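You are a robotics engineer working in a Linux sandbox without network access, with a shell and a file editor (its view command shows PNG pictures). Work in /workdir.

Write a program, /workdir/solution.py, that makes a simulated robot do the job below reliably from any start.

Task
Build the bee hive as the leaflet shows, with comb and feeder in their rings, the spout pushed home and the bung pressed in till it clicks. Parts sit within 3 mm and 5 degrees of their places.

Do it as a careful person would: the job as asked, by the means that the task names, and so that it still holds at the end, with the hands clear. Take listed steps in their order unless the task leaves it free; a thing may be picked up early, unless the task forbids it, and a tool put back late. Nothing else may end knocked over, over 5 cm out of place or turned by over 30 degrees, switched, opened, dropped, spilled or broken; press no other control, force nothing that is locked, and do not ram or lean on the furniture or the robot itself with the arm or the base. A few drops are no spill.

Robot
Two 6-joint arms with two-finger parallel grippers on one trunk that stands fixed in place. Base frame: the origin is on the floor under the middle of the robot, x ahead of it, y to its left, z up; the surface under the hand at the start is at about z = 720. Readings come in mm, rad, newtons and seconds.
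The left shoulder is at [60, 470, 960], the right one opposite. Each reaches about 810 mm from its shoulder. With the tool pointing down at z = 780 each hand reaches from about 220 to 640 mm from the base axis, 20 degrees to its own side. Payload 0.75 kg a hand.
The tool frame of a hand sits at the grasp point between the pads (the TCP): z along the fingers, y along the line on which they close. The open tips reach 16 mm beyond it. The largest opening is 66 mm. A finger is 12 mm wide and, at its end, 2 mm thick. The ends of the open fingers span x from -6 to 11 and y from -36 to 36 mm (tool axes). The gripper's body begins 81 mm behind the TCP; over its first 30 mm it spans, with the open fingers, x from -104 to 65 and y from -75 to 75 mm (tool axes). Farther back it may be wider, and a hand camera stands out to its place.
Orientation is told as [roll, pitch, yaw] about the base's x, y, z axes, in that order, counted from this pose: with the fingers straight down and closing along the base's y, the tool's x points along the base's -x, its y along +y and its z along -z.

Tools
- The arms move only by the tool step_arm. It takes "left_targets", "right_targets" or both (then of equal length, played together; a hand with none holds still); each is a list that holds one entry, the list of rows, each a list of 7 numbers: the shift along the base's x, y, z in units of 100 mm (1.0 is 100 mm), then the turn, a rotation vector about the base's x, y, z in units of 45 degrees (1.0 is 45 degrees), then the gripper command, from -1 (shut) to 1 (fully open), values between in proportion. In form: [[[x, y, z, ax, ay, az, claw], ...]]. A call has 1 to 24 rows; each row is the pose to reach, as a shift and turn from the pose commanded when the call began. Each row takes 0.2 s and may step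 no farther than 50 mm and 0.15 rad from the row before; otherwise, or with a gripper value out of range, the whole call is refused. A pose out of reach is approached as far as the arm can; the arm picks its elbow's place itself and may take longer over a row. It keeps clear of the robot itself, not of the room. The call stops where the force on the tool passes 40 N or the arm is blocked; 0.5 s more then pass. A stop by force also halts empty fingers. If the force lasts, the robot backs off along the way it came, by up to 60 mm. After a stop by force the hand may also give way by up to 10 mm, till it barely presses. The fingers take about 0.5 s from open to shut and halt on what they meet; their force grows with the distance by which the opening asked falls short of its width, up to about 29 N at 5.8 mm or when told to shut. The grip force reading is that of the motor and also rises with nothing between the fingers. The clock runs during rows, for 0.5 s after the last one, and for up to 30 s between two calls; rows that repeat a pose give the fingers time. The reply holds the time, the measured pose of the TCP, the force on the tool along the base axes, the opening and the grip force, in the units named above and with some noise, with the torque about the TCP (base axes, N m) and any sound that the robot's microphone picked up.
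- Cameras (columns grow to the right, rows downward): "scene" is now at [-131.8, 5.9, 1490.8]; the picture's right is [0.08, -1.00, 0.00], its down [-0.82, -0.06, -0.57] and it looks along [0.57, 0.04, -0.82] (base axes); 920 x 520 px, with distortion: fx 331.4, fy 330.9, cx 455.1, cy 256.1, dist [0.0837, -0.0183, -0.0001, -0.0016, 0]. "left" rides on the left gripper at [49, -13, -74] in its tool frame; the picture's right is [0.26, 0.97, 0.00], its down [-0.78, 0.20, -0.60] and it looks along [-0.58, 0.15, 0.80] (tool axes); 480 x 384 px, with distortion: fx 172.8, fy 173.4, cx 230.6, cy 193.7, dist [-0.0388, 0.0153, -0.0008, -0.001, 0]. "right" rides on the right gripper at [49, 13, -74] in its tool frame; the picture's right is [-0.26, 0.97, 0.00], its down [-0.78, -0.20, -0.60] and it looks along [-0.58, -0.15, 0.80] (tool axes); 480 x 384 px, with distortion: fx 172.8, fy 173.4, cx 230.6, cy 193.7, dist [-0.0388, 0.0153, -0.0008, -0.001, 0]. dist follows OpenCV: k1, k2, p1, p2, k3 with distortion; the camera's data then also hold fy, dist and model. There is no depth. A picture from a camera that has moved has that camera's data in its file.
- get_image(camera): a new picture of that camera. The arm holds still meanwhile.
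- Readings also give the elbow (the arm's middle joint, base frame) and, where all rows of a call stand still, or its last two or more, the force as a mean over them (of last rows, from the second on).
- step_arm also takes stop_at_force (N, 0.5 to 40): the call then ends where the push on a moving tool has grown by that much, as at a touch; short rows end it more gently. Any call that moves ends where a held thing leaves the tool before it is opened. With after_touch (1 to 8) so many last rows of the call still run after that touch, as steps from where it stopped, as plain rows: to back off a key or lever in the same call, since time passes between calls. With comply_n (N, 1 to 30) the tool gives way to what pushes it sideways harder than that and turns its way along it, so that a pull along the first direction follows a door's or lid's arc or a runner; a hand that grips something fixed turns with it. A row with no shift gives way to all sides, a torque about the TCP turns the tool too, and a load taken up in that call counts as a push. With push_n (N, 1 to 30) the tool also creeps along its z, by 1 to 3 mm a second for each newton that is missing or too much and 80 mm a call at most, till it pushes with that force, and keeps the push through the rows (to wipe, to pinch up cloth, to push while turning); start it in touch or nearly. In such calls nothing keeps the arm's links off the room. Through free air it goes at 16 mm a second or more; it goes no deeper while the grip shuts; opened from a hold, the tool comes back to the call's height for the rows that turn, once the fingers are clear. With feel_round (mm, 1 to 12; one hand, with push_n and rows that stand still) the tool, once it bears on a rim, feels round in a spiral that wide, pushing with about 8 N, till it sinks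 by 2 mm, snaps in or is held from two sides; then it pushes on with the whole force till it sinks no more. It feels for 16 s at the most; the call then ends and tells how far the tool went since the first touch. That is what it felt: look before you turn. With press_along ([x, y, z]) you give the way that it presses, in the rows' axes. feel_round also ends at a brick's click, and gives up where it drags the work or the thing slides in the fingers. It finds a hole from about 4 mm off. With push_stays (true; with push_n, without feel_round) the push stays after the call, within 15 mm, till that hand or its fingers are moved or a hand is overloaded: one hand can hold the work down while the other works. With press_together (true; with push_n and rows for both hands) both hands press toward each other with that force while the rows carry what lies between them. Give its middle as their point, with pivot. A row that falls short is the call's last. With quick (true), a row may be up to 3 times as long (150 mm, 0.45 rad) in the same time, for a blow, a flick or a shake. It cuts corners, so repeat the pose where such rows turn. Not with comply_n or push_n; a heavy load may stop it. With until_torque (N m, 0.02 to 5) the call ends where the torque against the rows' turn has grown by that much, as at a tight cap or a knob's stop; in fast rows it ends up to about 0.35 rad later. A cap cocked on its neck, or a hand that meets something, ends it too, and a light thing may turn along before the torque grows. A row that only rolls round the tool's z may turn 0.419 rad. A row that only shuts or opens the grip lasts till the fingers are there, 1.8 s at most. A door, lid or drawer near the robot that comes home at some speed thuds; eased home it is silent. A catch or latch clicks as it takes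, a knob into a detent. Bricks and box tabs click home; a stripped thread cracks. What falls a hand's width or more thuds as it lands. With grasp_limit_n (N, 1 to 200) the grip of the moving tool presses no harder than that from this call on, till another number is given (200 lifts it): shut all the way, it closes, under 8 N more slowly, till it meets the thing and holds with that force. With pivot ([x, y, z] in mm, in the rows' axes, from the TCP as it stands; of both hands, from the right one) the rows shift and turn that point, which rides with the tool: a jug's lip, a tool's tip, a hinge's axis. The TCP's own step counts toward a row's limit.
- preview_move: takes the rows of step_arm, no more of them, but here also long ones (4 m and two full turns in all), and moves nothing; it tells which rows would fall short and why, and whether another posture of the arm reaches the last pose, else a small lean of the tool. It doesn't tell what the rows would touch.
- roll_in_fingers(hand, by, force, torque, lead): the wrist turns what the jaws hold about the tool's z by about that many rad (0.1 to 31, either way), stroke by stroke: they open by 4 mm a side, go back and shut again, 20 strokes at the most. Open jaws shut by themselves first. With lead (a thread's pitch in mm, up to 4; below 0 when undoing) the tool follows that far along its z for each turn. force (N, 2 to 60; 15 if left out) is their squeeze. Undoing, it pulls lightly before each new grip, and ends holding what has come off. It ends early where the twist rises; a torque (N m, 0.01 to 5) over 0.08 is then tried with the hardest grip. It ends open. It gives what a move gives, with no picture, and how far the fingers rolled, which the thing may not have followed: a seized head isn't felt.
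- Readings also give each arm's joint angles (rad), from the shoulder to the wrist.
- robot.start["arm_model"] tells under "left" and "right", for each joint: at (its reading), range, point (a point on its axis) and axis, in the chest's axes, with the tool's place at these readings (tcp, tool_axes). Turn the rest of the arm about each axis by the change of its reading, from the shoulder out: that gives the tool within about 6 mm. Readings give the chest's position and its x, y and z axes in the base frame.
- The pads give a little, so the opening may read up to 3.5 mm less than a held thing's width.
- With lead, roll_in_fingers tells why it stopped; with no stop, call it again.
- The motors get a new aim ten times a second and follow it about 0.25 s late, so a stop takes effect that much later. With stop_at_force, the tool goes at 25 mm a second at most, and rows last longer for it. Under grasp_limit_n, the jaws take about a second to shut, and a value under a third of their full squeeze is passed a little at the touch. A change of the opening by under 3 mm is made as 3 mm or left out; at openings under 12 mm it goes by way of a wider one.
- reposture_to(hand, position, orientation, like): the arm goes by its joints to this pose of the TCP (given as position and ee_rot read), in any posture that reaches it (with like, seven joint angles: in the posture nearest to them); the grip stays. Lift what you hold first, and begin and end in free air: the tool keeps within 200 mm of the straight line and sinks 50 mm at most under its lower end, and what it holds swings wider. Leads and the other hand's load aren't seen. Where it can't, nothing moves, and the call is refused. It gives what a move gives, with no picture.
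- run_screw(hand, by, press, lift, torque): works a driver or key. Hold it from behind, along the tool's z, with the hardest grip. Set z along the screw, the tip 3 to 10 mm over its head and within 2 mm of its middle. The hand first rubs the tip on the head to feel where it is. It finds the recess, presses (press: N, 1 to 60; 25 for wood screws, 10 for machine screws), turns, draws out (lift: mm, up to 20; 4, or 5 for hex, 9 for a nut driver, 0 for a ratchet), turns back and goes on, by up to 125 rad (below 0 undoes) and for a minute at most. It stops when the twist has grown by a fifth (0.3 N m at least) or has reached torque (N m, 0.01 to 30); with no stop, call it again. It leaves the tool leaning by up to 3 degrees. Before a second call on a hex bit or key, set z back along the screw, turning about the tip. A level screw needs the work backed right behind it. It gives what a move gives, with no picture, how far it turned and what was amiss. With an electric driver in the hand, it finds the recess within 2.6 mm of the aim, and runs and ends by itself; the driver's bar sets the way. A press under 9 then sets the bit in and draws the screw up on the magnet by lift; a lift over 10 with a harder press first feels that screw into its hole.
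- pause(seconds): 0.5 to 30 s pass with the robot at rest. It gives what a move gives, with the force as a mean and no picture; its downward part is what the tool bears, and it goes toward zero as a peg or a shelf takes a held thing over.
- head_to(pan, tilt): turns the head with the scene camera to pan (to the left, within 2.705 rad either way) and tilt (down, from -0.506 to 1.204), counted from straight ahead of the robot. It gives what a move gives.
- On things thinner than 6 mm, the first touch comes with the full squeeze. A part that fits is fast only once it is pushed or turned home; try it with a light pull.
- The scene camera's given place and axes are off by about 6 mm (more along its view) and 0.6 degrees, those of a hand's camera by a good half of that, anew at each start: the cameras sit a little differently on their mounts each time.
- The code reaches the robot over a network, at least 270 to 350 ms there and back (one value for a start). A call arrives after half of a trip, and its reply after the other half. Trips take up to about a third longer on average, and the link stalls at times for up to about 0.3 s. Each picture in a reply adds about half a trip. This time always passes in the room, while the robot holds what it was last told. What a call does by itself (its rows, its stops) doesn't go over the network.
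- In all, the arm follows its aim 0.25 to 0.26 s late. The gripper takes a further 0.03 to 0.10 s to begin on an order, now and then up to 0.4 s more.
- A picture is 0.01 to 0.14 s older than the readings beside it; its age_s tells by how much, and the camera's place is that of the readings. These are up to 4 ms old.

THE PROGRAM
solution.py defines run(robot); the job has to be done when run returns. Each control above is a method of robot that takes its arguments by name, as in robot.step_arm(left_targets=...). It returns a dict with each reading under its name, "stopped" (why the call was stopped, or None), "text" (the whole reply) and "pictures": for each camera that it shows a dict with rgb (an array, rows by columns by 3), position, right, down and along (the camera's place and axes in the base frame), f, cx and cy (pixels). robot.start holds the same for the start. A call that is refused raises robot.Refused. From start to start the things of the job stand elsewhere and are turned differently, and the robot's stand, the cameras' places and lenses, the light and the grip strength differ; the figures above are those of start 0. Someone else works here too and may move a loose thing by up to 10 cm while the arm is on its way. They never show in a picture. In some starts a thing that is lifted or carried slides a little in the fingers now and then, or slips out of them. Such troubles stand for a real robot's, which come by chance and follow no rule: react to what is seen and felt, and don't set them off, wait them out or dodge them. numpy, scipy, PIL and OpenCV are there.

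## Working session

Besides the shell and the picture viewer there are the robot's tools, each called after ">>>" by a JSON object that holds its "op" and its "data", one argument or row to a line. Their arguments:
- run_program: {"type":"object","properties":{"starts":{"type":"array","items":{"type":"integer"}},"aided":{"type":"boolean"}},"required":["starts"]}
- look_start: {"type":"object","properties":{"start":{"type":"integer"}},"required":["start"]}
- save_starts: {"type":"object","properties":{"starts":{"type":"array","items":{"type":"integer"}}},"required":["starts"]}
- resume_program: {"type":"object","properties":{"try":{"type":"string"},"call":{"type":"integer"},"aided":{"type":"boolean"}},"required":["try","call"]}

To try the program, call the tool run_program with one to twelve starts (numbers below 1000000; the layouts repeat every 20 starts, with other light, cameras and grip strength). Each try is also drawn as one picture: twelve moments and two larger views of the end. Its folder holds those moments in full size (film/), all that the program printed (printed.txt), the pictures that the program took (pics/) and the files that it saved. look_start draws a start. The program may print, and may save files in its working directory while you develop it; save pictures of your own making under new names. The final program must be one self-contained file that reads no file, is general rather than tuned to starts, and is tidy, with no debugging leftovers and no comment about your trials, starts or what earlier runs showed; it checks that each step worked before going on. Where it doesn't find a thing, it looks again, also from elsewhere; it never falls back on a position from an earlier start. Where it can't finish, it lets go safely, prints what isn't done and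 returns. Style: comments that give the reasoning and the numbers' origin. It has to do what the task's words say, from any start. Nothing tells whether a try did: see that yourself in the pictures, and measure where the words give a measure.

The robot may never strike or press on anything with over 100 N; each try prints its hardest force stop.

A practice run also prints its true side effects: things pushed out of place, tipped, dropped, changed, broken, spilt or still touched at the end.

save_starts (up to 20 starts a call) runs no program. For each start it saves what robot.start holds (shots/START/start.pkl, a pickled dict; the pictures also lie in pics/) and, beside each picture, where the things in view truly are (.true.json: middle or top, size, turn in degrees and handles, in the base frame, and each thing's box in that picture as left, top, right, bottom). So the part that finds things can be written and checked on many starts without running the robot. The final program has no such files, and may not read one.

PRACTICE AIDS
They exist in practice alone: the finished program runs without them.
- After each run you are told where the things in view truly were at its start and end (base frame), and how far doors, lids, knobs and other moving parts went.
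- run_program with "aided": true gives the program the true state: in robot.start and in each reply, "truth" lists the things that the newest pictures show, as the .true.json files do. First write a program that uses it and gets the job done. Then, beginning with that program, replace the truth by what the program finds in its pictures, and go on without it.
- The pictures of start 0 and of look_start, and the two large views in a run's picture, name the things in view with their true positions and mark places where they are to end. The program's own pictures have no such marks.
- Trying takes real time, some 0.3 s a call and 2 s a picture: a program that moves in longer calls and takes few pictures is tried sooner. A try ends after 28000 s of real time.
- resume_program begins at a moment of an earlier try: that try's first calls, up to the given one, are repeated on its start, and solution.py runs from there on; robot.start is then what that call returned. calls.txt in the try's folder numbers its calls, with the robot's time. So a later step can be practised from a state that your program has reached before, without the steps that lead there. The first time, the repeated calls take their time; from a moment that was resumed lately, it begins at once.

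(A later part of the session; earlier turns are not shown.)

View /workdir/dev/v.png

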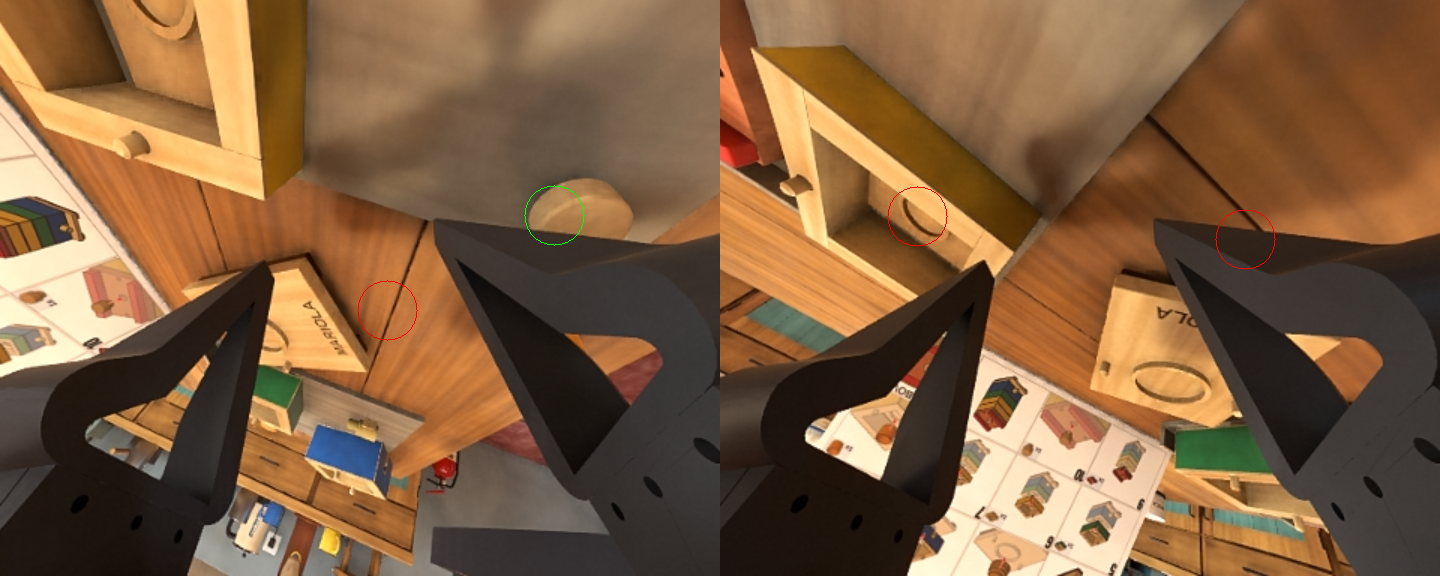

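```bash
cd /workdir/dev; cat > t.py <<'E'
from ed import *
span('g_job.py','    def look_for(','    def spot(','''    def look_for(self, picture, name, circles=()):
        """Searches a picture for a loose part and keeps the find that fits best; tells whether one did.

        A round part may have toppled, and one that was dropped may lean on something.
        Such a pose has to fit a little better than the usual one.
        """
        world, shape, before, handled = self.world, SHAPES[name], self.world.__dict__, name in self.source
        poses = [T for score, T in world.search(picture, name, circles, handled or shape.round)[:4] if score > FOUND]
        if handled and name in ('spout', 'bung') and SEATS[name][0] in self.built:
            seat = world.pose(SEATS[name][0]) @ SEATS[name][1]
            poses.append(seat @ shift(0, 0, GUIDE[name] / 2))
            if name == 'bung':      # it may also lean in its hole, with its head on the lid
                poses += [seat @ shift(0, 0, 22) @ turn(Z, angle) @ turn(X, 30) @ shift(0, 0, -14)
                          for angle in AROUND[::2]]
        finds = [(0.75 * FOUND, before, False)]
        for T, lean in itertools.product(poses, [0, 10] if handled and not shape.round else [0]):
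            world.__dict__ = copy.deepcopy(before)
            self.lay_out(name, T, f'{picture.camera} camera')
            world.loosen(name, spread((0, 0, lean), (lean, lean, 0)))
            if world.track(picture, name, True):
                toppled = world.rest(name) is not shape.rests[0]
                finds.append((world.score(picture, name) - 0.05 * (toppled or lean > 0), world.__dict__, toppled))
        _, world.__dict__, toppled = max(finds, key=first)
        if toppled:
            self.fallen.add(name)
        return world.__dict__ is not before

''')
E
python3 t.py; python3 rq.py 028_start73 177:spout 181:spout 196:spout 214:spout 219:spout 232:spout
```

```text
(no output)
```

View /workdir/dev/v.png

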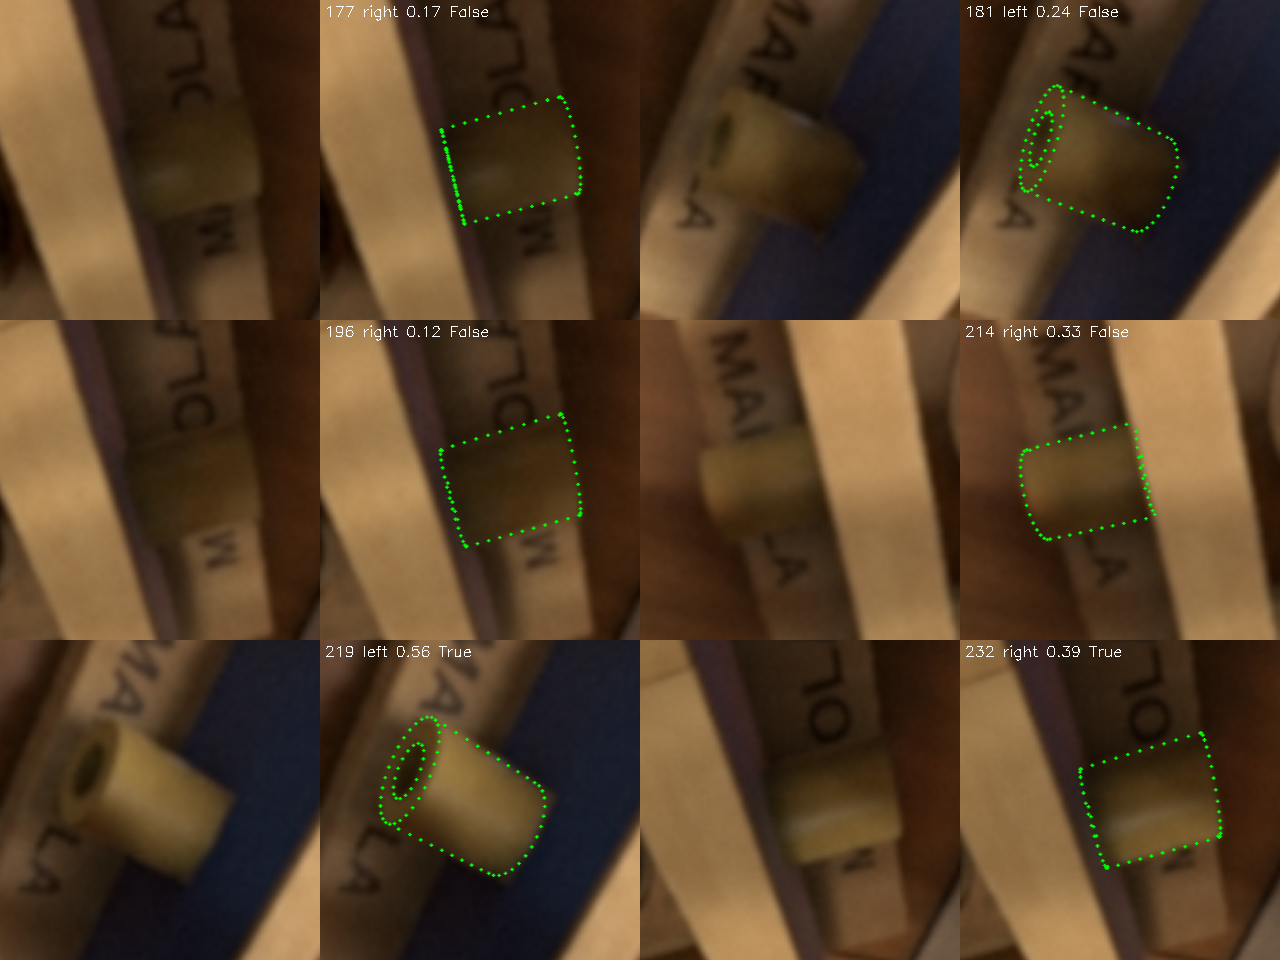

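```bash
cd /workdir/dev; cat > t.py <<'E'
from ed import *
sub('g_job.py','''        self.world.slip('floor', 1)
        if not any([self.see(side, name) for side in sides]):
            raise Setback(f'the {name} is not to be seen in its place')
''','''        """Measures a part where it was let go. The first hand is right over it, and may shade it."""
        self.world.slip('floor', 1)
        if not any([self.see(side, name) for side in sides]):
            self.park(sides[0])
            self.watch(other_side(sides[0]), name, self.seat(name), [])
            if not self.see(other_side(sides[0]), name):
                raise Setback(f'the {name} is not to be seen in its place')
''')
E
python3 t.py
cat > drops.py <<'E'


# ======== practice only: opens the fingers in mid-carry, once for each listed part
DROP = ['comb', 'spout', 'feeder', 'bung', 'flat', 'flat']
DROPPED = set(); RNG = []
class Fumble:
    def __init__(s, rig, robot, side, k): s.rig, s.robot, s.side, s.k = rig, robot, side, k
    def step_arm(s, **kw):
        key = s.side + '_targets'; rows = [list(r) for r in kw[key][0]][:s.k + 2]
        for r in rows[-2:]: r[6] = 2 * min(s.rig.world.opening[s.side] + 25, 66) / 66 - 1
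        rows.append(rows[-1]); s.robot.step_arm(**{key: [rows]})
        rep = dict(s.robot.step_arm(**{key: [[[0, 0, 0, 0, 0, 0, -1]] * 3]})); rep['stopped'] = 'injected drop'; note('INJECT', s.rig.held(s.side), s.k)
        return rep
_travel0 = Rig.travel
def _travel(self, side, goal, opening=None):
    if not RNG:
        RNG.append(np.random.default_rng(int(abs(self.robot.start['left_position'][0]) * 10)))
        flats = list(RNG[0].permutation([n for n in SEATS if not SHAPES[n].round]))
        DROP[:] = [flats.pop() if n == 'flat' else n for n in DROP]
    self.inject = self.held(side) in DROP and self.held(side) not in DROPPED
    try: return _travel0(self, side, goal, opening)
    finally: self.inject = False
Rig.travel = _travel
_command0 = Rig.command
def _command(self, side, commands, hold=0, **options):
    if getattr(self, 'inject', False) and len(commands) > 8:
        self.inject = False; DROPPED.add(self.held(side)); robot = self.robot
        self.robot = Fumble(self, robot, side, int(RNG[0].integers(5, min(len(commands) - 1, 11))))
        try: return _command0(self, side, commands, hold, **options)
        finally: self.robot = robot
    return _command0(self, side, commands, hold, **options)
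Rig.command = _command
E
python3 mk.py drops.py; cd ..; python3 -c "import ast;ast.parse(open('solution.py').read())"
```

```text
(no output)
```

>>> {"op": "run_program", "data": {
  "starts": [100,101,102,103,104,105,106,107,108,109,110,111],
  "aided": true
}}

```text
start 100: the program ran to its end; ended at 663 s after 197 calls; force stops 0; side effects: none; picture: runs/029_start100/film.png
truly, at the start (base frame, mm): hive floor middle [509.0, 53.0, 738.0], turned 38.0 degrees; wax comb middle [582.0, 379.0, 744.0], turned 74.0 degrees; blue brood frame middle [426.0, 515.0, 762.0], turned 117.0 degrees; entrance spout middle [403.0, 266.0, 739.0], turned -92.0 degrees; green riser frame middle [565.0, 257.0, 756.0], turned -92.0 degrees; yellow honey frame middle [556.0, -146.0, 753.0], turned -89.0 degrees; yellow honey frame middle [401.0, -309.0, 753.0], turned -89.0 degrees; orange feeder middle [348.0, 22.0, 734.0], turned -127.0 degrees; hive lid middle [558.0, -346.0, 744.0], turned -101.0 degrees; cork bung middle [333.0, -184.0, 742.0], turned -111.0 degrees; brood board middle [492.0, 339.0, 735.0], turned -92.0 degrees; honey board middle [483.0, -227.0, 735.0], turned -89.0 degrees
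truly, at the end (base frame, mm): hive floor middle [393.0, 67.0, 738.0], turned -132.0 degrees; wax comb middle [568.0, 264.0, 750.0], turned 106.0 degrees; blue brood frame middle [426.0, 515.0, 762.0], turned 117.0 degrees; entrance spout middle [403.0, 266.0, 739.0], turned -92.0 degrees; green riser frame middle [565.0, 256.0, 756.0], turned -92.0 degrees; yellow honey frame middle [556.0, -146.0, 753.0], turned -89.0 degrees; yellow honey frame middle [401.0, -309.0, 753.0], turned -89.0 degrees; orange feeder middle [479.0, 158.0, 736.0], turned -112.0 degrees; hive lid middle [558.0, -346.0, 744.0], turned -101.0 degrees; cork bung middle [333.0, -184.0, 742.0], turned -111.0 degrees; corn mill crank middle [510.0, -629.0, 905.0], turned to -0.0 degrees (shut 0.0, open 360.0); brood board middle [492.0, 339.0, 735.0], turned -92.0 degrees
truly, parts that move: corn mill crank turns from 0 (shut) to 360 (open) degrees: -0 at the start, -0 to -0 on the way, -0 at the end
Setback: the left arm injected drop
Setback: the left arm injected drop
Setback: no way to bring the comb to its place
Setback: no way to bring the comb to its place
Setback: no way to bring the comb to its place
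Setback: no way to bring the comb to its place
Setback: no way to bring the comb to its place
Not done: the comb, the blue frame, the spout, the green frame, the first yellow frame, the second yellow frame, the feeder, the lid, the bung
real 1168 s, cpu 213 s, calls 197 | [196] SETBACK no way to bring the comb to its place

start 101: the program ran to its end; ended at 1350 s after 527 calls; force stops 0; side effects: none; picture: runs/029_start101/film.png
truly, at the start (base frame, mm): hive floor middle [513.0, -39.0, 738.0], turned -90.0 degrees; wax comb middle [577.0, 290.0, 744.0], turned 177.0 degrees; blue brood frame middle [421.0, 400.0, 761.0], turned 111.0 degrees; entrance spout middle [379.0, 148.0, 739.0], turned -91.0 degrees; green riser frame middle [513.0, 139.0, 756.0], turned 154.0 degrees; yellow honey frame middle [540.0, -197.0, 753.0], turned 88.0 degrees; yellow honey frame middle [384.0, -314.0, 753.0], turned 95.0 degrees; orange feeder middle [648.0, -96.0, 734.0], turned 117.0 degrees; hive lid middle [426.0, -479.0, 743.0], turned -82.0 degrees; cork bung middle [393.0, -95.0, 734.0], turned -122.0 degrees; brood board middle [468.0, 222.0, 735.0], turned -91.0 degrees; honey board middle [488.0, -315.0, 735.0], turned -92.0 degrees
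truly, at the end (base frame, mm): hive floor middle [388.0, -40.0, 738.0], turned -150.0 degrees; blue brood frame middle [395.0, -53.0, 781.0], turned -150.0 degrees; entrance spout middle [361.0, 6.0, 767.0], turned -149.0 degrees; green riser frame middle [395.0, -53.0, 834.0], turned -150.0 degrees; yellow honey frame middle [396.0, -53.0, 876.0], turned 30.0 degrees; yellow honey frame middle [396.0, -53.0, 916.0], turned -150.0 degrees; hive lid middle [397.0, -53.0, 947.0], turned 30.0 degrees; cork bung middle [397.0, -54.0, 949.0], turned -53.0 degrees; corn mill crank middle [510.0, -729.0, 905.0], turned to -0.0 degrees (shut 0.0, open 360.0); honey board middle [488.0, -315.0, 735.0], turned -92.0 degrees
truly, parts that move: corn mill crank turns from 0 (shut) to 360 (open) degrees: -0 at the start, -0 to -0 on the way, -0 at the end
Setback: the left arm injected drop
Setback: the left arm injected drop
Setback: the left arm injected drop
Setback: the right arm injected drop
Setback: the first yellow frame slips from the fingers
Setback: the right arm injected drop
Setback: the right arm injected drop
The hive is built.
real 1898 s, cpu 251 s, calls 527 | [526]   miss bung [-0.   0.1 -0.7] 0.31

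start 102: the program ran to its end; ended at 1292 s after 484 calls; force stops 0; side effects: hive bung is still touched; picture: runs/029_start102/film.png
truly, at the start (base frame, mm): hive floor middle [477.0, -47.0, 738.0], turned -110.0 degrees; wax comb middle [585.0, 308.0, 744.0], turned 74.0 degrees; blue brood frame middle [397.0, 325.0, 763.0], turned 44.0 degrees; entrance spout middle [402.0, 201.0, 739.0], turned -97.0 degrees; green riser frame middle [562.0, 177.0, 756.0], turned -97.0 degrees; yellow honey frame middle [553.0, -234.0, 753.0], turned -85.0 degrees; yellow honey frame middle [386.0, -499.0, 752.0], turned 6.0 degrees; orange feeder middle [612.0, -112.0, 734.0], turned -74.0 degrees; hive lid middle [566.0, -393.0, 744.0], turned -85.0 degrees; cork bung middle [393.0, -237.0, 742.0], turned -70.0 degrees; honey board middle [485.0, -320.0, 735.0], turned -85.0 degrees; brood board middle [497.0, 265.0, 735.0], turned -97.0 degrees
truly, at the end (base frame, mm): hive floor middle [412.0, -25.0, 738.0], turned -143.0 degrees; blue brood frame middle [421.0, -37.0, 781.0], turned -143.0 degrees; entrance spout middle [379.0, 17.0, 768.0], turned -143.0 degrees; green riser frame middle [422.0, -37.0, 834.0], turned -143.0 degrees; yellow honey frame middle [422.0, -37.0, 876.0], turned 38.0 degrees; yellow honey frame middle [423.0, -37.0, 916.0], turned -142.0 degrees; hive lid middle [423.0, -37.0, 947.0], turned 38.0 degrees; cork bung middle [269.0, -472.0, 1024.0], turned 7.0 degrees; corn mill crank middle [510.0, -729.0, 905.0], turned to -0.0 degrees (shut 0.0, open 360.0); honey board middle [485.0, -320.0, 735.0], turned -85.0 degrees
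truly, parts that move: corn mill crank turns from 0 (shut) to 360 (open) degrees: -0 at the start, -0 to -0 on the way, -0 at the end
Setback: the left arm injected drop
Setback: the left arm injected drop
Setback: the right arm injected drop
Setback: the right arm injected drop
Setback: the right arm injected drop
Setback: the right arm injected drop
Setback: the right arm stopped in row 8 (right hand): the held thing left the tool; the commanded pose is now the measured one
Setback: the right arm is held back
Setback: the right arm is held back
Setback: the right arm is held back
Setback: the right arm is held back
Setback: the right arm is held back
Setback: the right arm is held back
Setback: the right arm is held back
Not done: the bung
real 1970 s, cpu 376 s, calls 484 | [484] SETBACK the right arm is held back

start 103: the program ran to its end; ended at 535 s after 167 calls; force stops 0; side effects: none; picture: runs/029_start103/film.png
truly, at the start (base frame, mm): hive floor middle [496.0, -38.0, 738.0], turned -20.0 degrees; wax comb middle [564.0, 322.0, 744.0], turned -179.0 degrees; blue brood frame middle [440.0, 357.0, 763.0], turned -118.0 degrees; entrance spout middle [399.0, 191.0, 739.0], turned -90.0 degrees; green riser frame middle [561.0, 186.0, 756.0], turned -90.0 degrees; yellow honey frame middle [566.0, -228.0, 753.0], turned -90.0 degrees; yellow honey frame middle [410.0, -327.0, 753.0], turned -96.0 degrees; orange feeder middle [499.0, -491.0, 734.0], turned -118.0 degrees; hive lid middle [565.0, -388.0, 744.0], turned -90.0 degrees; cork bung middle [375.0, -82.0, 734.0], turned 140.0 degrees; brood board middle [486.0, 266.0, 735.0], turned -90.0 degrees; honey board middle [491.0, -307.0, 735.0], turned -90.0 degrees
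truly, at the end (base frame, mm): hive floor middle [394.0, -13.0, 738.0], turned -144.0 degrees; wax comb middle [564.0, 284.0, 744.0], turned -165.0 degrees; blue brood frame middle [440.0, 357.0, 763.0], turned -118.0 degrees; entrance spout middle [399.0, 191.0, 739.0], turned -90.0 degrees; green riser frame middle [561.0, 185.0, 756.0], turned -90.0 degrees; yellow honey frame middle [566.0, -228.0, 753.0], turned -90.0 degrees; yellow honey frame middle [410.0, -327.0, 753.0], turned -96.0 degrees; orange feeder middle [499.0, -491.0, 734.0], turned -118.0 degrees; hive lid middle [565.0, -388.0, 744.0], turned -90.0 degrees; cork bung middle [368.0, -191.0, 742.0], turned 141.0 degrees; corn mill crank middle [510.0, -729.0, 905.0], turned to -0.0 degrees (shut 0.0, open 360.0)
truly, parts that move: corn mill crank turns from 0 (shut) to 360 (open) degrees: -0 at the start, -0 to -0 on the way, -0 at the end
Setback: the right arm stopped in row 24 (right hand): the held thing left the tool; the commanded pose is now the measured one
Setback: the left arm injected drop
Setback: no way to bring the comb to its place
Setback: no way to bring the comb to its place
Setback: no way to bring the comb to its place
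Setback: no way to bring the comb to its place
Setback: no way to bring the comb to its place
Not done: the comb, the blue frame, the spout, the green frame, the first yellow frame, the second yellow frame, the feeder, the lid, the bung
real 997 s, cpu 165 s, calls 167 | [166] SETBACK no way to bring the comb to its place

start 104: the program ran to its end; ended at 1429 s after 539 calls; force stops 0; side effects: none; picture: runs/029_start104/film.png
truly, at the start (base frame, mm): hive floor middle [413.0, -52.0, 738.0], turned 79.0 degrees; wax comb middle [573.0, 292.0, 744.0], turned -175.0 degrees; blue brood frame middle [395.0, 329.0, 763.0], turned 23.0 degrees; entrance spout middle [357.0, 177.0, 739.0], turned -95.0 degrees; green riser frame middle [477.0, 137.0, 756.0], turned -94.0 degrees; yellow honey frame middle [514.0, -255.0, 753.0], turned -173.0 degrees; yellow honey frame middle [356.0, -454.0, 753.0], turned -90.0 degrees; orange feeder middle [370.0, -172.0, 734.0], turned -176.0 degrees; hive lid middle [514.0, -455.0, 744.0], turned -90.0 degrees; cork bung middle [279.0, -101.0, 734.0], turned 81.0 degrees; honey board middle [440.0, -374.0, 735.0], turned -90.0 degrees; brood board middle [451.0, 244.0, 735.0], turned -95.0 degrees; bee hive leaflet middle [749.0, -131.0, 853.0], turned -88.0 degrees
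truly, at the end (base frame, mm): hive floor middle [362.0, -57.0, 738.0], turned -146.0 degrees; blue brood frame middle [370.0, -69.0, 781.0], turned -146.0 degrees; entrance spout middle [331.0, -12.0, 768.0], turned 34.0 degrees; green riser frame middle [369.0, -69.0, 834.0], turned -146.0 degrees; yellow honey frame middle [369.0, -70.0, 916.0], turned -146.0 degrees; yellow honey frame middle [369.0, -70.0, 876.0], turned 34.0 degrees; hive lid middle [369.0, -70.0, 947.0], turned 34.0 degrees; cork bung middle [369.0, -70.0, 949.0], turned 15.0 degrees; corn mill crank middle [460.0, -779.0, 905.0], turned to -0.0 degrees (shut 0.0, open 360.0); honey board middle [440.0, -375.0, 735.0], turned -90.0 degrees
truly, parts that move: corn mill crank turns from 0 (shut) to 360 (open) degrees: -0 at the start, -0 to -0 on the way, -0 at the end
Setback: the left arm injected drop
Setback: the left arm injected drop
Setback: the left arm injected drop
Setback: the right arm injected drop
Setback: the right arm injected drop
Setback: the right arm injected drop
The hive is built.
real 2144 s, cpu 315 s, calls 539 | [538]   miss bung [ 0.1  0.1 -0.4] 0.15

start 105: the program ran to its end; ended at 1973 s after 609 calls; force stops 1, the hardest at 40 N; side effects: none; picture: runs/029_start105/film.png
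truly, at the start (base frame, mm): hive floor middle [498.0, 43.0, 738.0], turned 75.0 degrees; wax comb middle [595.0, 417.0, 744.0], turned -156.0 degrees; blue brood frame middle [400.0, 468.0, 762.0], turned -135.0 degrees; entrance spout middle [401.0, 228.0, 739.0], turned -87.0 degrees; green riser frame middle [538.0, 265.0, 756.0], turned 149.0 degrees; yellow honey frame middle [527.0, -134.0, 753.0], turned 161.0 degrees; yellow honey frame middle [375.0, -378.0, 753.0], turned 118.0 degrees; orange feeder middle [352.0, -78.0, 742.0], turned 75.0 degrees; hive lid middle [563.0, -319.0, 744.0], turned 75.0 degrees; cork bung middle [342.0, -177.0, 742.0], turned 104.0 degrees; honey board middle [493.0, -222.0, 735.0], turned -90.0 degrees; brood board middle [484.0, 308.0, 735.0], turned -87.0 degrees
truly, at the end (base frame, mm): hive floor middle [394.0, 56.0, 738.0], turned -149.0 degrees; blue brood frame middle [401.0, 43.0, 781.0], turned -149.0 degrees; entrance spout middle [366.0, 102.0, 768.0], turned -149.0 degrees; green riser frame middle [401.0, 43.0, 834.0], turned 31.0 degrees; yellow honey frame middle [401.0, 44.0, 876.0], turned -149.0 degrees; yellow honey frame middle [400.0, 44.0, 916.0], turned 31.0 degrees; hive lid middle [399.0, 44.0, 947.0], turned 31.0 degrees; cork bung middle [399.0, 44.0, 949.0], turned -157.0 degrees; corn mill crank middle [510.0, -629.0, 905.0], turned to -0.0 degrees (shut 0.0, open 360.0); brood board middle [484.0, 309.0, 735.0], turned -87.0 degrees
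truly, parts that move: corn mill crank turns from 0 (shut) to 360 (open) degrees: -0 at the start, -0 to -0 on the way, -0 at the end; mailer left inner wall turns from 90 (shut) to 0 (open) degrees: 0 at the start, 0 to 0 on the way, 0 at the end; mailer left outer wall turns from 90 (shut) to 0 (open) degrees: 0 at the start, 0 to 0 on the way, 0 at the end
Setback: the left arm injected drop
Setback: the comb is nowhere to be seen
Setback: the comb is nowhere to be seen
Setback: the comb is not where it was
Setback: the left arm injected drop
Setback: the left arm stopped in row 1 (left hand): the force on the tool passed its limit at 40 N (the readings are from after the stop); the commanded pose is now the measured one
Setback: the left arm injected drop
Setback: the right arm injected drop
Setback: the right arm injected drop
Setback: the right arm injected drop
The hive is built.
real 2854 s, cpu 657 s, calls 609 | [608]   miss bung [ 0.1  0.  -0.5] 0.81

start 106: the program ran to its end; ended at 1038 s after 264 calls; force stops 0; side effects: none; picture: runs/029_start106/film.png
truly, at the start (base frame, mm): hive floor middle [534.0, -65.0, 738.0], turned -77.0 degrees; wax comb middle [597.0, 294.0, 744.0], turned 86.0 degrees; blue brood frame middle [360.0, 377.0, 762.0], turned 7.0 degrees; entrance spout middle [410.0, 174.0, 739.0], turned -89.0 degrees; green riser frame middle [572.0, 172.0, 756.0], turned -89.0 degrees; yellow honey frame middle [558.0, -261.0, 753.0], turned -94.0 degrees; yellow honey frame middle [389.0, -394.0, 753.0], turned 80.0 degrees; orange feeder middle [346.0, -280.0, 742.0], turned -75.0 degrees; hive lid middle [549.0, -421.0, 744.0], turned -94.0 degrees; cork bung middle [386.0, -99.0, 734.0], turned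 -8.0 degrees; honey board middle [479.0, -336.0, 735.0], turned -94.0 degrees; brood board middle [496.0, 251.0, 735.0], turned -89.0 degrees; bee hive leaflet middle [788.0, -82.0, 853.0], turned -96.0 degrees; corn mill crank middle [510.0, -729.0, 905.0], turned to -0.0 degrees (shut 0.0, open 360.0)
truly, at the end (base frame, mm): hive floor middle [399.0, -30.0, 738.0], turned -145.0 degrees; wax comb middle [566.0, 184.0, 748.0], turned -154.0 degrees; blue brood frame middle [416.0, 358.0, 763.0], turned -160.0 degrees; entrance spout middle [410.0, 174.0, 739.0], turned -89.0 degrees; green riser frame middle [572.0, 172.0, 756.0], turned -89.0 degrees; yellow honey frame middle [558.0, -261.0, 753.0], turned -94.0 degrees; yellow honey frame middle [389.0, -394.0, 753.0], turned 80.0 degrees; orange feeder middle [346.0, -280.0, 742.0], turned -75.0 degrees; hive lid middle [549.0, -421.0, 744.0], turned -94.0 degrees; cork bung middle [357.0, -211.0, 742.0], turned -7.0 degrees; corn mill crank middle [510.0, -729.0, 905.0], turned to -0.0 degrees (shut 0.0, open 360.0); honey board middle [479.0, -336.0, 735.0], turned -94.0 degrees
truly, parts that move: corn mill crank turns from 0 (shut) to 360 (open) degrees: -0 at the start, -0 to -0 on the way, -0 at the end
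Setback: the left arm injected drop
Setback: no way to bring the comb to its place
Setback: the blue frame slips from the fingers
Setback: no way to bring the comb to its place
Setback: no way to bring the comb to its place
Setback: no way to bring the comb to its place
Not done: the comb, the blue frame, the spout, the green frame, the first yellow frame, the second yellow frame, the feeder, the lid, the bung
real 1757 s, cpu 458 s, calls 264 | [263] SETBACK no way to bring the comb to its place

start 107: the program ran to its end; ended at 584 s after 203 calls; force stops 0; side effects: none; picture: runs/029_start107/film.png
truly, at the start (base frame, mm): hive floor middle [507.0, -42.0, 738.0], turned 29.0 degrees; wax comb middle [603.0, 289.0, 744.0], turned 19.0 degrees; blue brood frame middle [395.0, 275.0, 763.0], turned -60.0 degrees; entrance spout middle [414.0, 150.0, 739.0], turned -87.0 degrees; green riser frame middle [576.0, 153.0, 756.0], turned -87.0 degrees; yellow honey frame middle [570.0, -235.0, 753.0], turned -90.0 degrees; yellow honey frame middle [412.0, -395.0, 753.0], turned -90.0 degrees; orange feeder middle [345.0, -194.0, 742.0], turned 92.0 degrees; hive lid middle [570.0, -395.0, 744.0], turned -90.0 degrees; cork bung middle [310.0, -392.0, 734.0], turned -150.0 degrees; honey board middle [495.0, -315.0, 735.0], turned -90.0 degrees; brood board middle [497.0, 230.0, 735.0], turned -87.0 degrees
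truly, at the end (base frame, mm): hive floor middle [404.0, -29.0, 738.0], turned -145.0 degrees; wax comb middle [572.0, 144.0, 747.0], turned -1.0 degrees; blue brood frame middle [424.0, 343.0, 763.0], turned -160.0 degrees; entrance spout middle [414.0, 150.0, 739.0], turned -87.0 degrees; green riser frame middle [576.0, 153.0, 756.0], turned -87.0 degrees; yellow honey frame middle [570.0, -235.0, 753.0], turned -90.0 degrees; yellow honey frame middle [412.0, -395.0, 753.0], turned -90.0 degrees; orange feeder middle [345.0, -194.0, 742.0], turned 92.0 degrees; hive lid middle [570.0, -395.0, 744.0], turned -90.0 degrees; cork bung middle [310.0, -392.0, 734.0], turned -150.0 degrees; corn mill crank middle [510.0, -729.0, 905.0], turned to -0.0 degrees (shut 0.0, open 360.0); honey board middle [495.0, -315.0, 735.0], turned -90.0 degrees
truly, parts that move: corn mill crank turns from 0 (shut) to 360 (open) degrees: -0 at the start, -0 to -0 on the way, -0 at the end; mailer left inner wall turns from 90 (shut) to 0 (open) degrees: 0 at the start, 0 to 0 on the way, 0 at the end
Setback: the right arm stopped in row 7 (right hand): the held thing left the tool; the commanded pose is now the measured one
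Setback: the left arm injected drop
Setback: no way to bring the comb to its place
Setback: no way to bring the comb to its place
Setback: no way to bring the comb to its place
Setback: no way to bring the comb to its place
Setback: no way to bring the comb to its place
Not done: the comb, the blue frame, the spout, the green frame, the first yellow frame, the second yellow frame, the feeder, the lid, the bung
real 1006 s, cpu 146 s, calls 203 | [202] SETBACK no way to bring the comb to its place

start 108: the program ran to its end; ended at 2417 s after 710 calls; force stops 0; side effects: none; picture: runs/029_start108/film.png
truly, at the start (base frame, mm): hive floor middle [511.0, -92.0, 738.0], turned 154.0 degrees; wax comb middle [570.0, 260.0, 744.0], turned -120.0 degrees; blue brood frame middle [396.0, 309.0, 763.0], turned 171.0 degrees; entrance spout middle [390.0, 149.0, 739.0], turned -99.0 degrees; green riser frame middle [553.0, 141.0, 756.0], turned 161.0 degrees; yellow honey frame middle [571.0, -332.0, 753.0], turned -88.0 degrees; yellow honey frame middle [419.0, -498.0, 753.0], turned -88.0 degrees; orange feeder middle [677.0, -165.0, 734.0], turned 82.0 degrees; hive lid middle [586.0, -553.0, 744.0], turned 3.0 degrees; cork bung middle [329.0, -109.0, 734.0], turned -179.0 degrees; honey board middle [499.0, -415.0, 735.0], turned -88.0 degrees; brood board middle [488.0, 211.0, 735.0], turned -99.0 degrees
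truly, at the end (base frame, mm): hive floor middle [410.0, -92.0, 738.0], turned -145.0 degrees; blue brood frame middle [418.0, -105.0, 781.0], turned -145.0 degrees; entrance spout middle [379.0, -48.0, 768.0], turned 34.0 degrees; green riser frame middle [418.0, -105.0, 834.0], turned -145.0 degrees; yellow honey frame middle [417.0, -105.0, 876.0], turned -145.0 degrees; yellow honey frame middle [417.0, -106.0, 916.0], turned -145.0 degrees; hive lid middle [417.0, -106.0, 947.0], turned 35.0 degrees; cork bung middle [336.0, -214.0, 733.0], turned -177.0 degrees; corn mill crank middle [510.0, -779.0, 905.0], turned to -0.0 degrees (shut 0.0, open 360.0); honey board middle [499.0, -415.0, 735.0], turned -88.0 degrees
truly, parts that move: corn mill crank turns from 0 (shut) to 360 (open) degrees: -0 at the start, -0 to -0 on the way, -0 at the end; mailer right inner wall turns from 90 (shut) to 0 (open) degrees: 0 at the start, 0 to 0 on the way, 0 at the end
Setback: the left arm injected drop
Setback: the left arm injected drop
Setback: the left arm injected drop
Setback: the left arm injected drop
Setback: the second yellow frame slips from the fingers
Setback: the right arm injected drop
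Setback: the right arm injected drop
Setback: the bung is nowhere to be seen
Setback: the bung is nowhere to be seen
Setback: the bung is nowhere to be seen
Setback: the bung is nowhere to be seen
Setback: the bung is nowhere to be seen
Not done: the bung
real 3198 s, cpu 864 s, calls 710 | [708] SETBACK the bung is nowhere to be seen

start 109: the program ran to its end; ended at 540 s after 199 calls; force stops 0; side effects: none; picture: runs/029_start109/film.png
truly, at the start (base frame, mm): hive floor middle [552.0, -5.0, 738.0], turned -58.0 degrees; wax comb middle [597.0, 346.0, 744.0], turned -91.0 degrees; blue brood frame middle [425.0, 335.0, 763.0], turned -69.0 degrees; entrance spout middle [433.0, 192.0, 739.0], turned -91.0 degrees; green riser frame middle [595.0, 186.0, 756.0], turned -91.0 degrees; yellow honey frame middle [581.0, -223.0, 753.0], turned -93.0 degrees; yellow honey frame middle [381.0, -393.0, 753.0], turned -159.0 degrees; orange feeder middle [347.0, -87.0, 734.0], turned 172.0 degrees; hive lid middle [563.0, -396.0, 744.0], turned 84.0 degrees; cork bung middle [491.0, -156.0, 742.0], turned 168.0 degrees; honey board middle [502.0, -299.0, 735.0], turned -93.0 degrees; brood board middle [521.0, 267.0, 735.0], turned -91.0 degrees
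truly, at the end (base frame, mm): hive floor middle [421.0, -9.0, 738.0], turned -142.0 degrees; wax comb middle [603.0, 182.0, 750.0], turned -106.0 degrees; blue brood frame middle [440.0, 379.0, 763.0], turned -160.0 degrees; entrance spout middle [433.0, 192.0, 739.0], turned -91.0 degrees; green riser frame middle [595.0, 186.0, 756.0], turned -91.0 degrees; yellow honey frame middle [581.0, -223.0, 753.0], turned -93.0 degrees; yellow honey frame middle [381.0, -393.0, 753.0], turned -159.0 degrees; orange feeder middle [400.0, -203.0, 742.0], turned 152.0 degrees; hive lid middle [563.0, -396.0, 744.0], turned 84.0 degrees; cork bung middle [491.0, -156.0, 742.0], turned 168.0 degrees; corn mill crank middle [510.0, -729.0, 905.0], turned to -0.0 degrees (shut 0.0, open 360.0)
truly, parts that move: corn mill crank turns from 0 (shut) to 360 (open) degrees: -0 at the start, -0 to -0 on the way, -0 at the end
Setback: the left arm injected drop
Setback: no way to bring the comb to its place
Setback: no way to bring the comb to its place
Setback: no way to bring the comb to its place
Setback: no way to bring the comb to its place
Setback: no way to bring the comb to its place
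Not done: the comb, the blue frame, the spout, the green frame, the first yellow frame, the second yellow frame, the feeder, the lid, the bung
real 895 s, cpu 119 s, calls 199 | [198] SETBACK no way to bring the comb to its place

start 110: the program ran to its end; ended at 1015 s after 381 calls; force stops 0; side effects: hive super2 is still touched; picture: runs/029_start110/film.png
truly, at the start (base frame, mm): hive floor middle [489.0, -2.0, 738.0], turned 86.0 degrees; wax comb middle [579.0, 328.0, 744.0], turned 156.0 degrees; blue brood frame middle [411.0, 319.0, 763.0], turned 11.0 degrees; entrance spout middle [400.0, 193.0, 739.0], turned -90.0 degrees; green riser frame middle [523.0, 153.0, 756.0], turned -180.0 degrees; yellow honey frame middle [565.0, -234.0, 753.0], turned -88.0 degrees; yellow honey frame middle [379.0, -440.0, 753.0], turned 86.0 degrees; orange feeder middle [326.0, -67.0, 734.0], turned -73.0 degrees; hive lid middle [570.0, -394.0, 744.0], turned -88.0 degrees; cork bung middle [382.0, -187.0, 742.0], turned 116.0 degrees; honey board middle [492.0, -316.0, 735.0], turned -88.0 degrees; brood board middle [487.0, 269.0, 735.0], turned -90.0 degrees
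truly, at the end (base frame, mm): hive floor middle [403.0, -20.0, 738.0], turned -146.0 degrees; wax comb middle [412.0, -33.0, 762.0], turned 114.0 degrees; blue brood frame middle [412.0, -33.0, 781.0], turned -146.0 degrees; entrance spout middle [373.0, 24.0, 768.0], turned -144.0 degrees; green riser frame middle [409.0, 119.0, 767.0], turned -174.0 degrees; yellow honey frame middle [565.0, -234.0, 753.0], turned -88.0 degrees; yellow honey frame middle [268.0, -528.0, 1075.0], turned 90.0 degrees; orange feeder middle [381.0, -136.0, 736.0], turned -160.0 degrees; hive lid middle [570.0, -394.0, 744.0], turned -88.0 degrees; cork bung middle [382.0, -187.0, 742.0], turned 117.0 degrees; corn mill crank middle [510.0, -729.0, 905.0], turned to -0.0 degrees (shut 0.0, open 360.0); honey board middle [492.0, -316.0, 735.0], turned -88.0 degrees
truly, parts that move: corn mill crank turns from 0 (shut) to 360 (open) degrees: -0 at the start, -0 to -0 on the way, -0 at the end
Setback: the right arm injected drop
Setback: the fingers missed the floor
Setback: the left arm injected drop
Setback: the left arm injected drop
Setback: the left arm injected drop
Setback: the green frame does not go into its place
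Setback: no place to set the green frame down
Setback: no place to set the green frame down
Setback: no place to set the green frame down
Setback: no place to set the green frame down
Setback: no place to set the green frame down
Setback: no place to set the green frame down
Not done: the green frame, the first yellow frame, the second yellow frame, the feeder, the lid, the bung
real 1573 s, cpu 197 s, calls 381 | [379] SETBACK no place to set the green frame down

start 111: the program ran to its end; ended at 896 s after 280 calls; force stops 0; side effects: none; picture: runs/029_start111/film.png
truly, at the start (base frame, mm): hive floor middle [549.0, -8.0, 738.0], turned 87.0 degrees; wax comb middle [592.0, 303.0, 744.0], turned 57.0 degrees; blue brood frame middle [536.0, 427.0, 761.0], turned -85.0 degrees; entrance spout middle [422.0, 162.0, 739.0], turned -85.0 degrees; green riser frame middle [584.0, 171.0, 756.0], turned -85.0 degrees; yellow honey frame middle [506.0, -248.0, 753.0], turned 179.0 degrees; yellow honey frame middle [413.0, -403.0, 753.0], turned -88.0 degrees; orange feeder middle [417.0, -86.0, 734.0], turned 120.0 degrees; hive lid middle [572.0, -489.0, 742.0], turned -10.0 degrees; cork bung middle [636.0, -129.0, 734.0], turned 94.0 degrees; brood board middle [502.0, 244.0, 735.0], turned -85.0 degrees; honey board middle [494.0, -320.0, 735.0], turned -88.0 degrees
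truly, at the end (base frame, mm): hive floor middle [411.0, -25.0, 738.0], turned -146.0 degrees; wax comb middle [586.0, 161.0, 747.0], turned 65.0 degrees; blue brood frame middle [433.0, 363.0, 763.0], turned 119.0 degrees; entrance spout middle [422.0, 162.0, 739.0], turned -85.0 degrees; green riser frame middle [583.0, 170.0, 756.0], turned -85.0 degrees; yellow honey frame middle [506.0, -248.0, 753.0], turned 179.0 degrees; yellow honey frame middle [413.0, -403.0, 753.0], turned -88.0 degrees; orange feeder middle [400.0, -160.0, 738.0], turned 146.0 degrees; hive lid middle [572.0, -489.0, 742.0], turned -10.0 degrees; cork bung middle [636.0, -129.0, 734.0], turned 94.0 degrees; corn mill crank middle [510.0, -729.0, 905.0], turned to -0.0 degrees (shut 0.0, open 360.0); honey board middle [494.0, -320.0, 735.0], turned -88.0 degrees
truly, parts that move: corn mill crank turns from 0 (shut) to 360 (open) degrees: -0 at the start, -0 to -0 on the way, -0 at the end
Setback: the second yellow frame is nowhere to be seen
Setback: the right arm injected drop
Setback: the left arm injected drop
Setback: no way to bring the comb to its place
Setback: no way to bring the comb to its place
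Setback: no way to bring the comb to its place
Setback: no way to bring the comb to its place
Setback: no way to bring the comb to its place
Not done: the comb, the blue frame, the spout, the green frame, the first yellow frame, the second yellow frame, the feeder, the lid, the bung
real 1445 s, cpu 282 s, calls 280 | [279] SETBACK no way to bring the comb to its place
```

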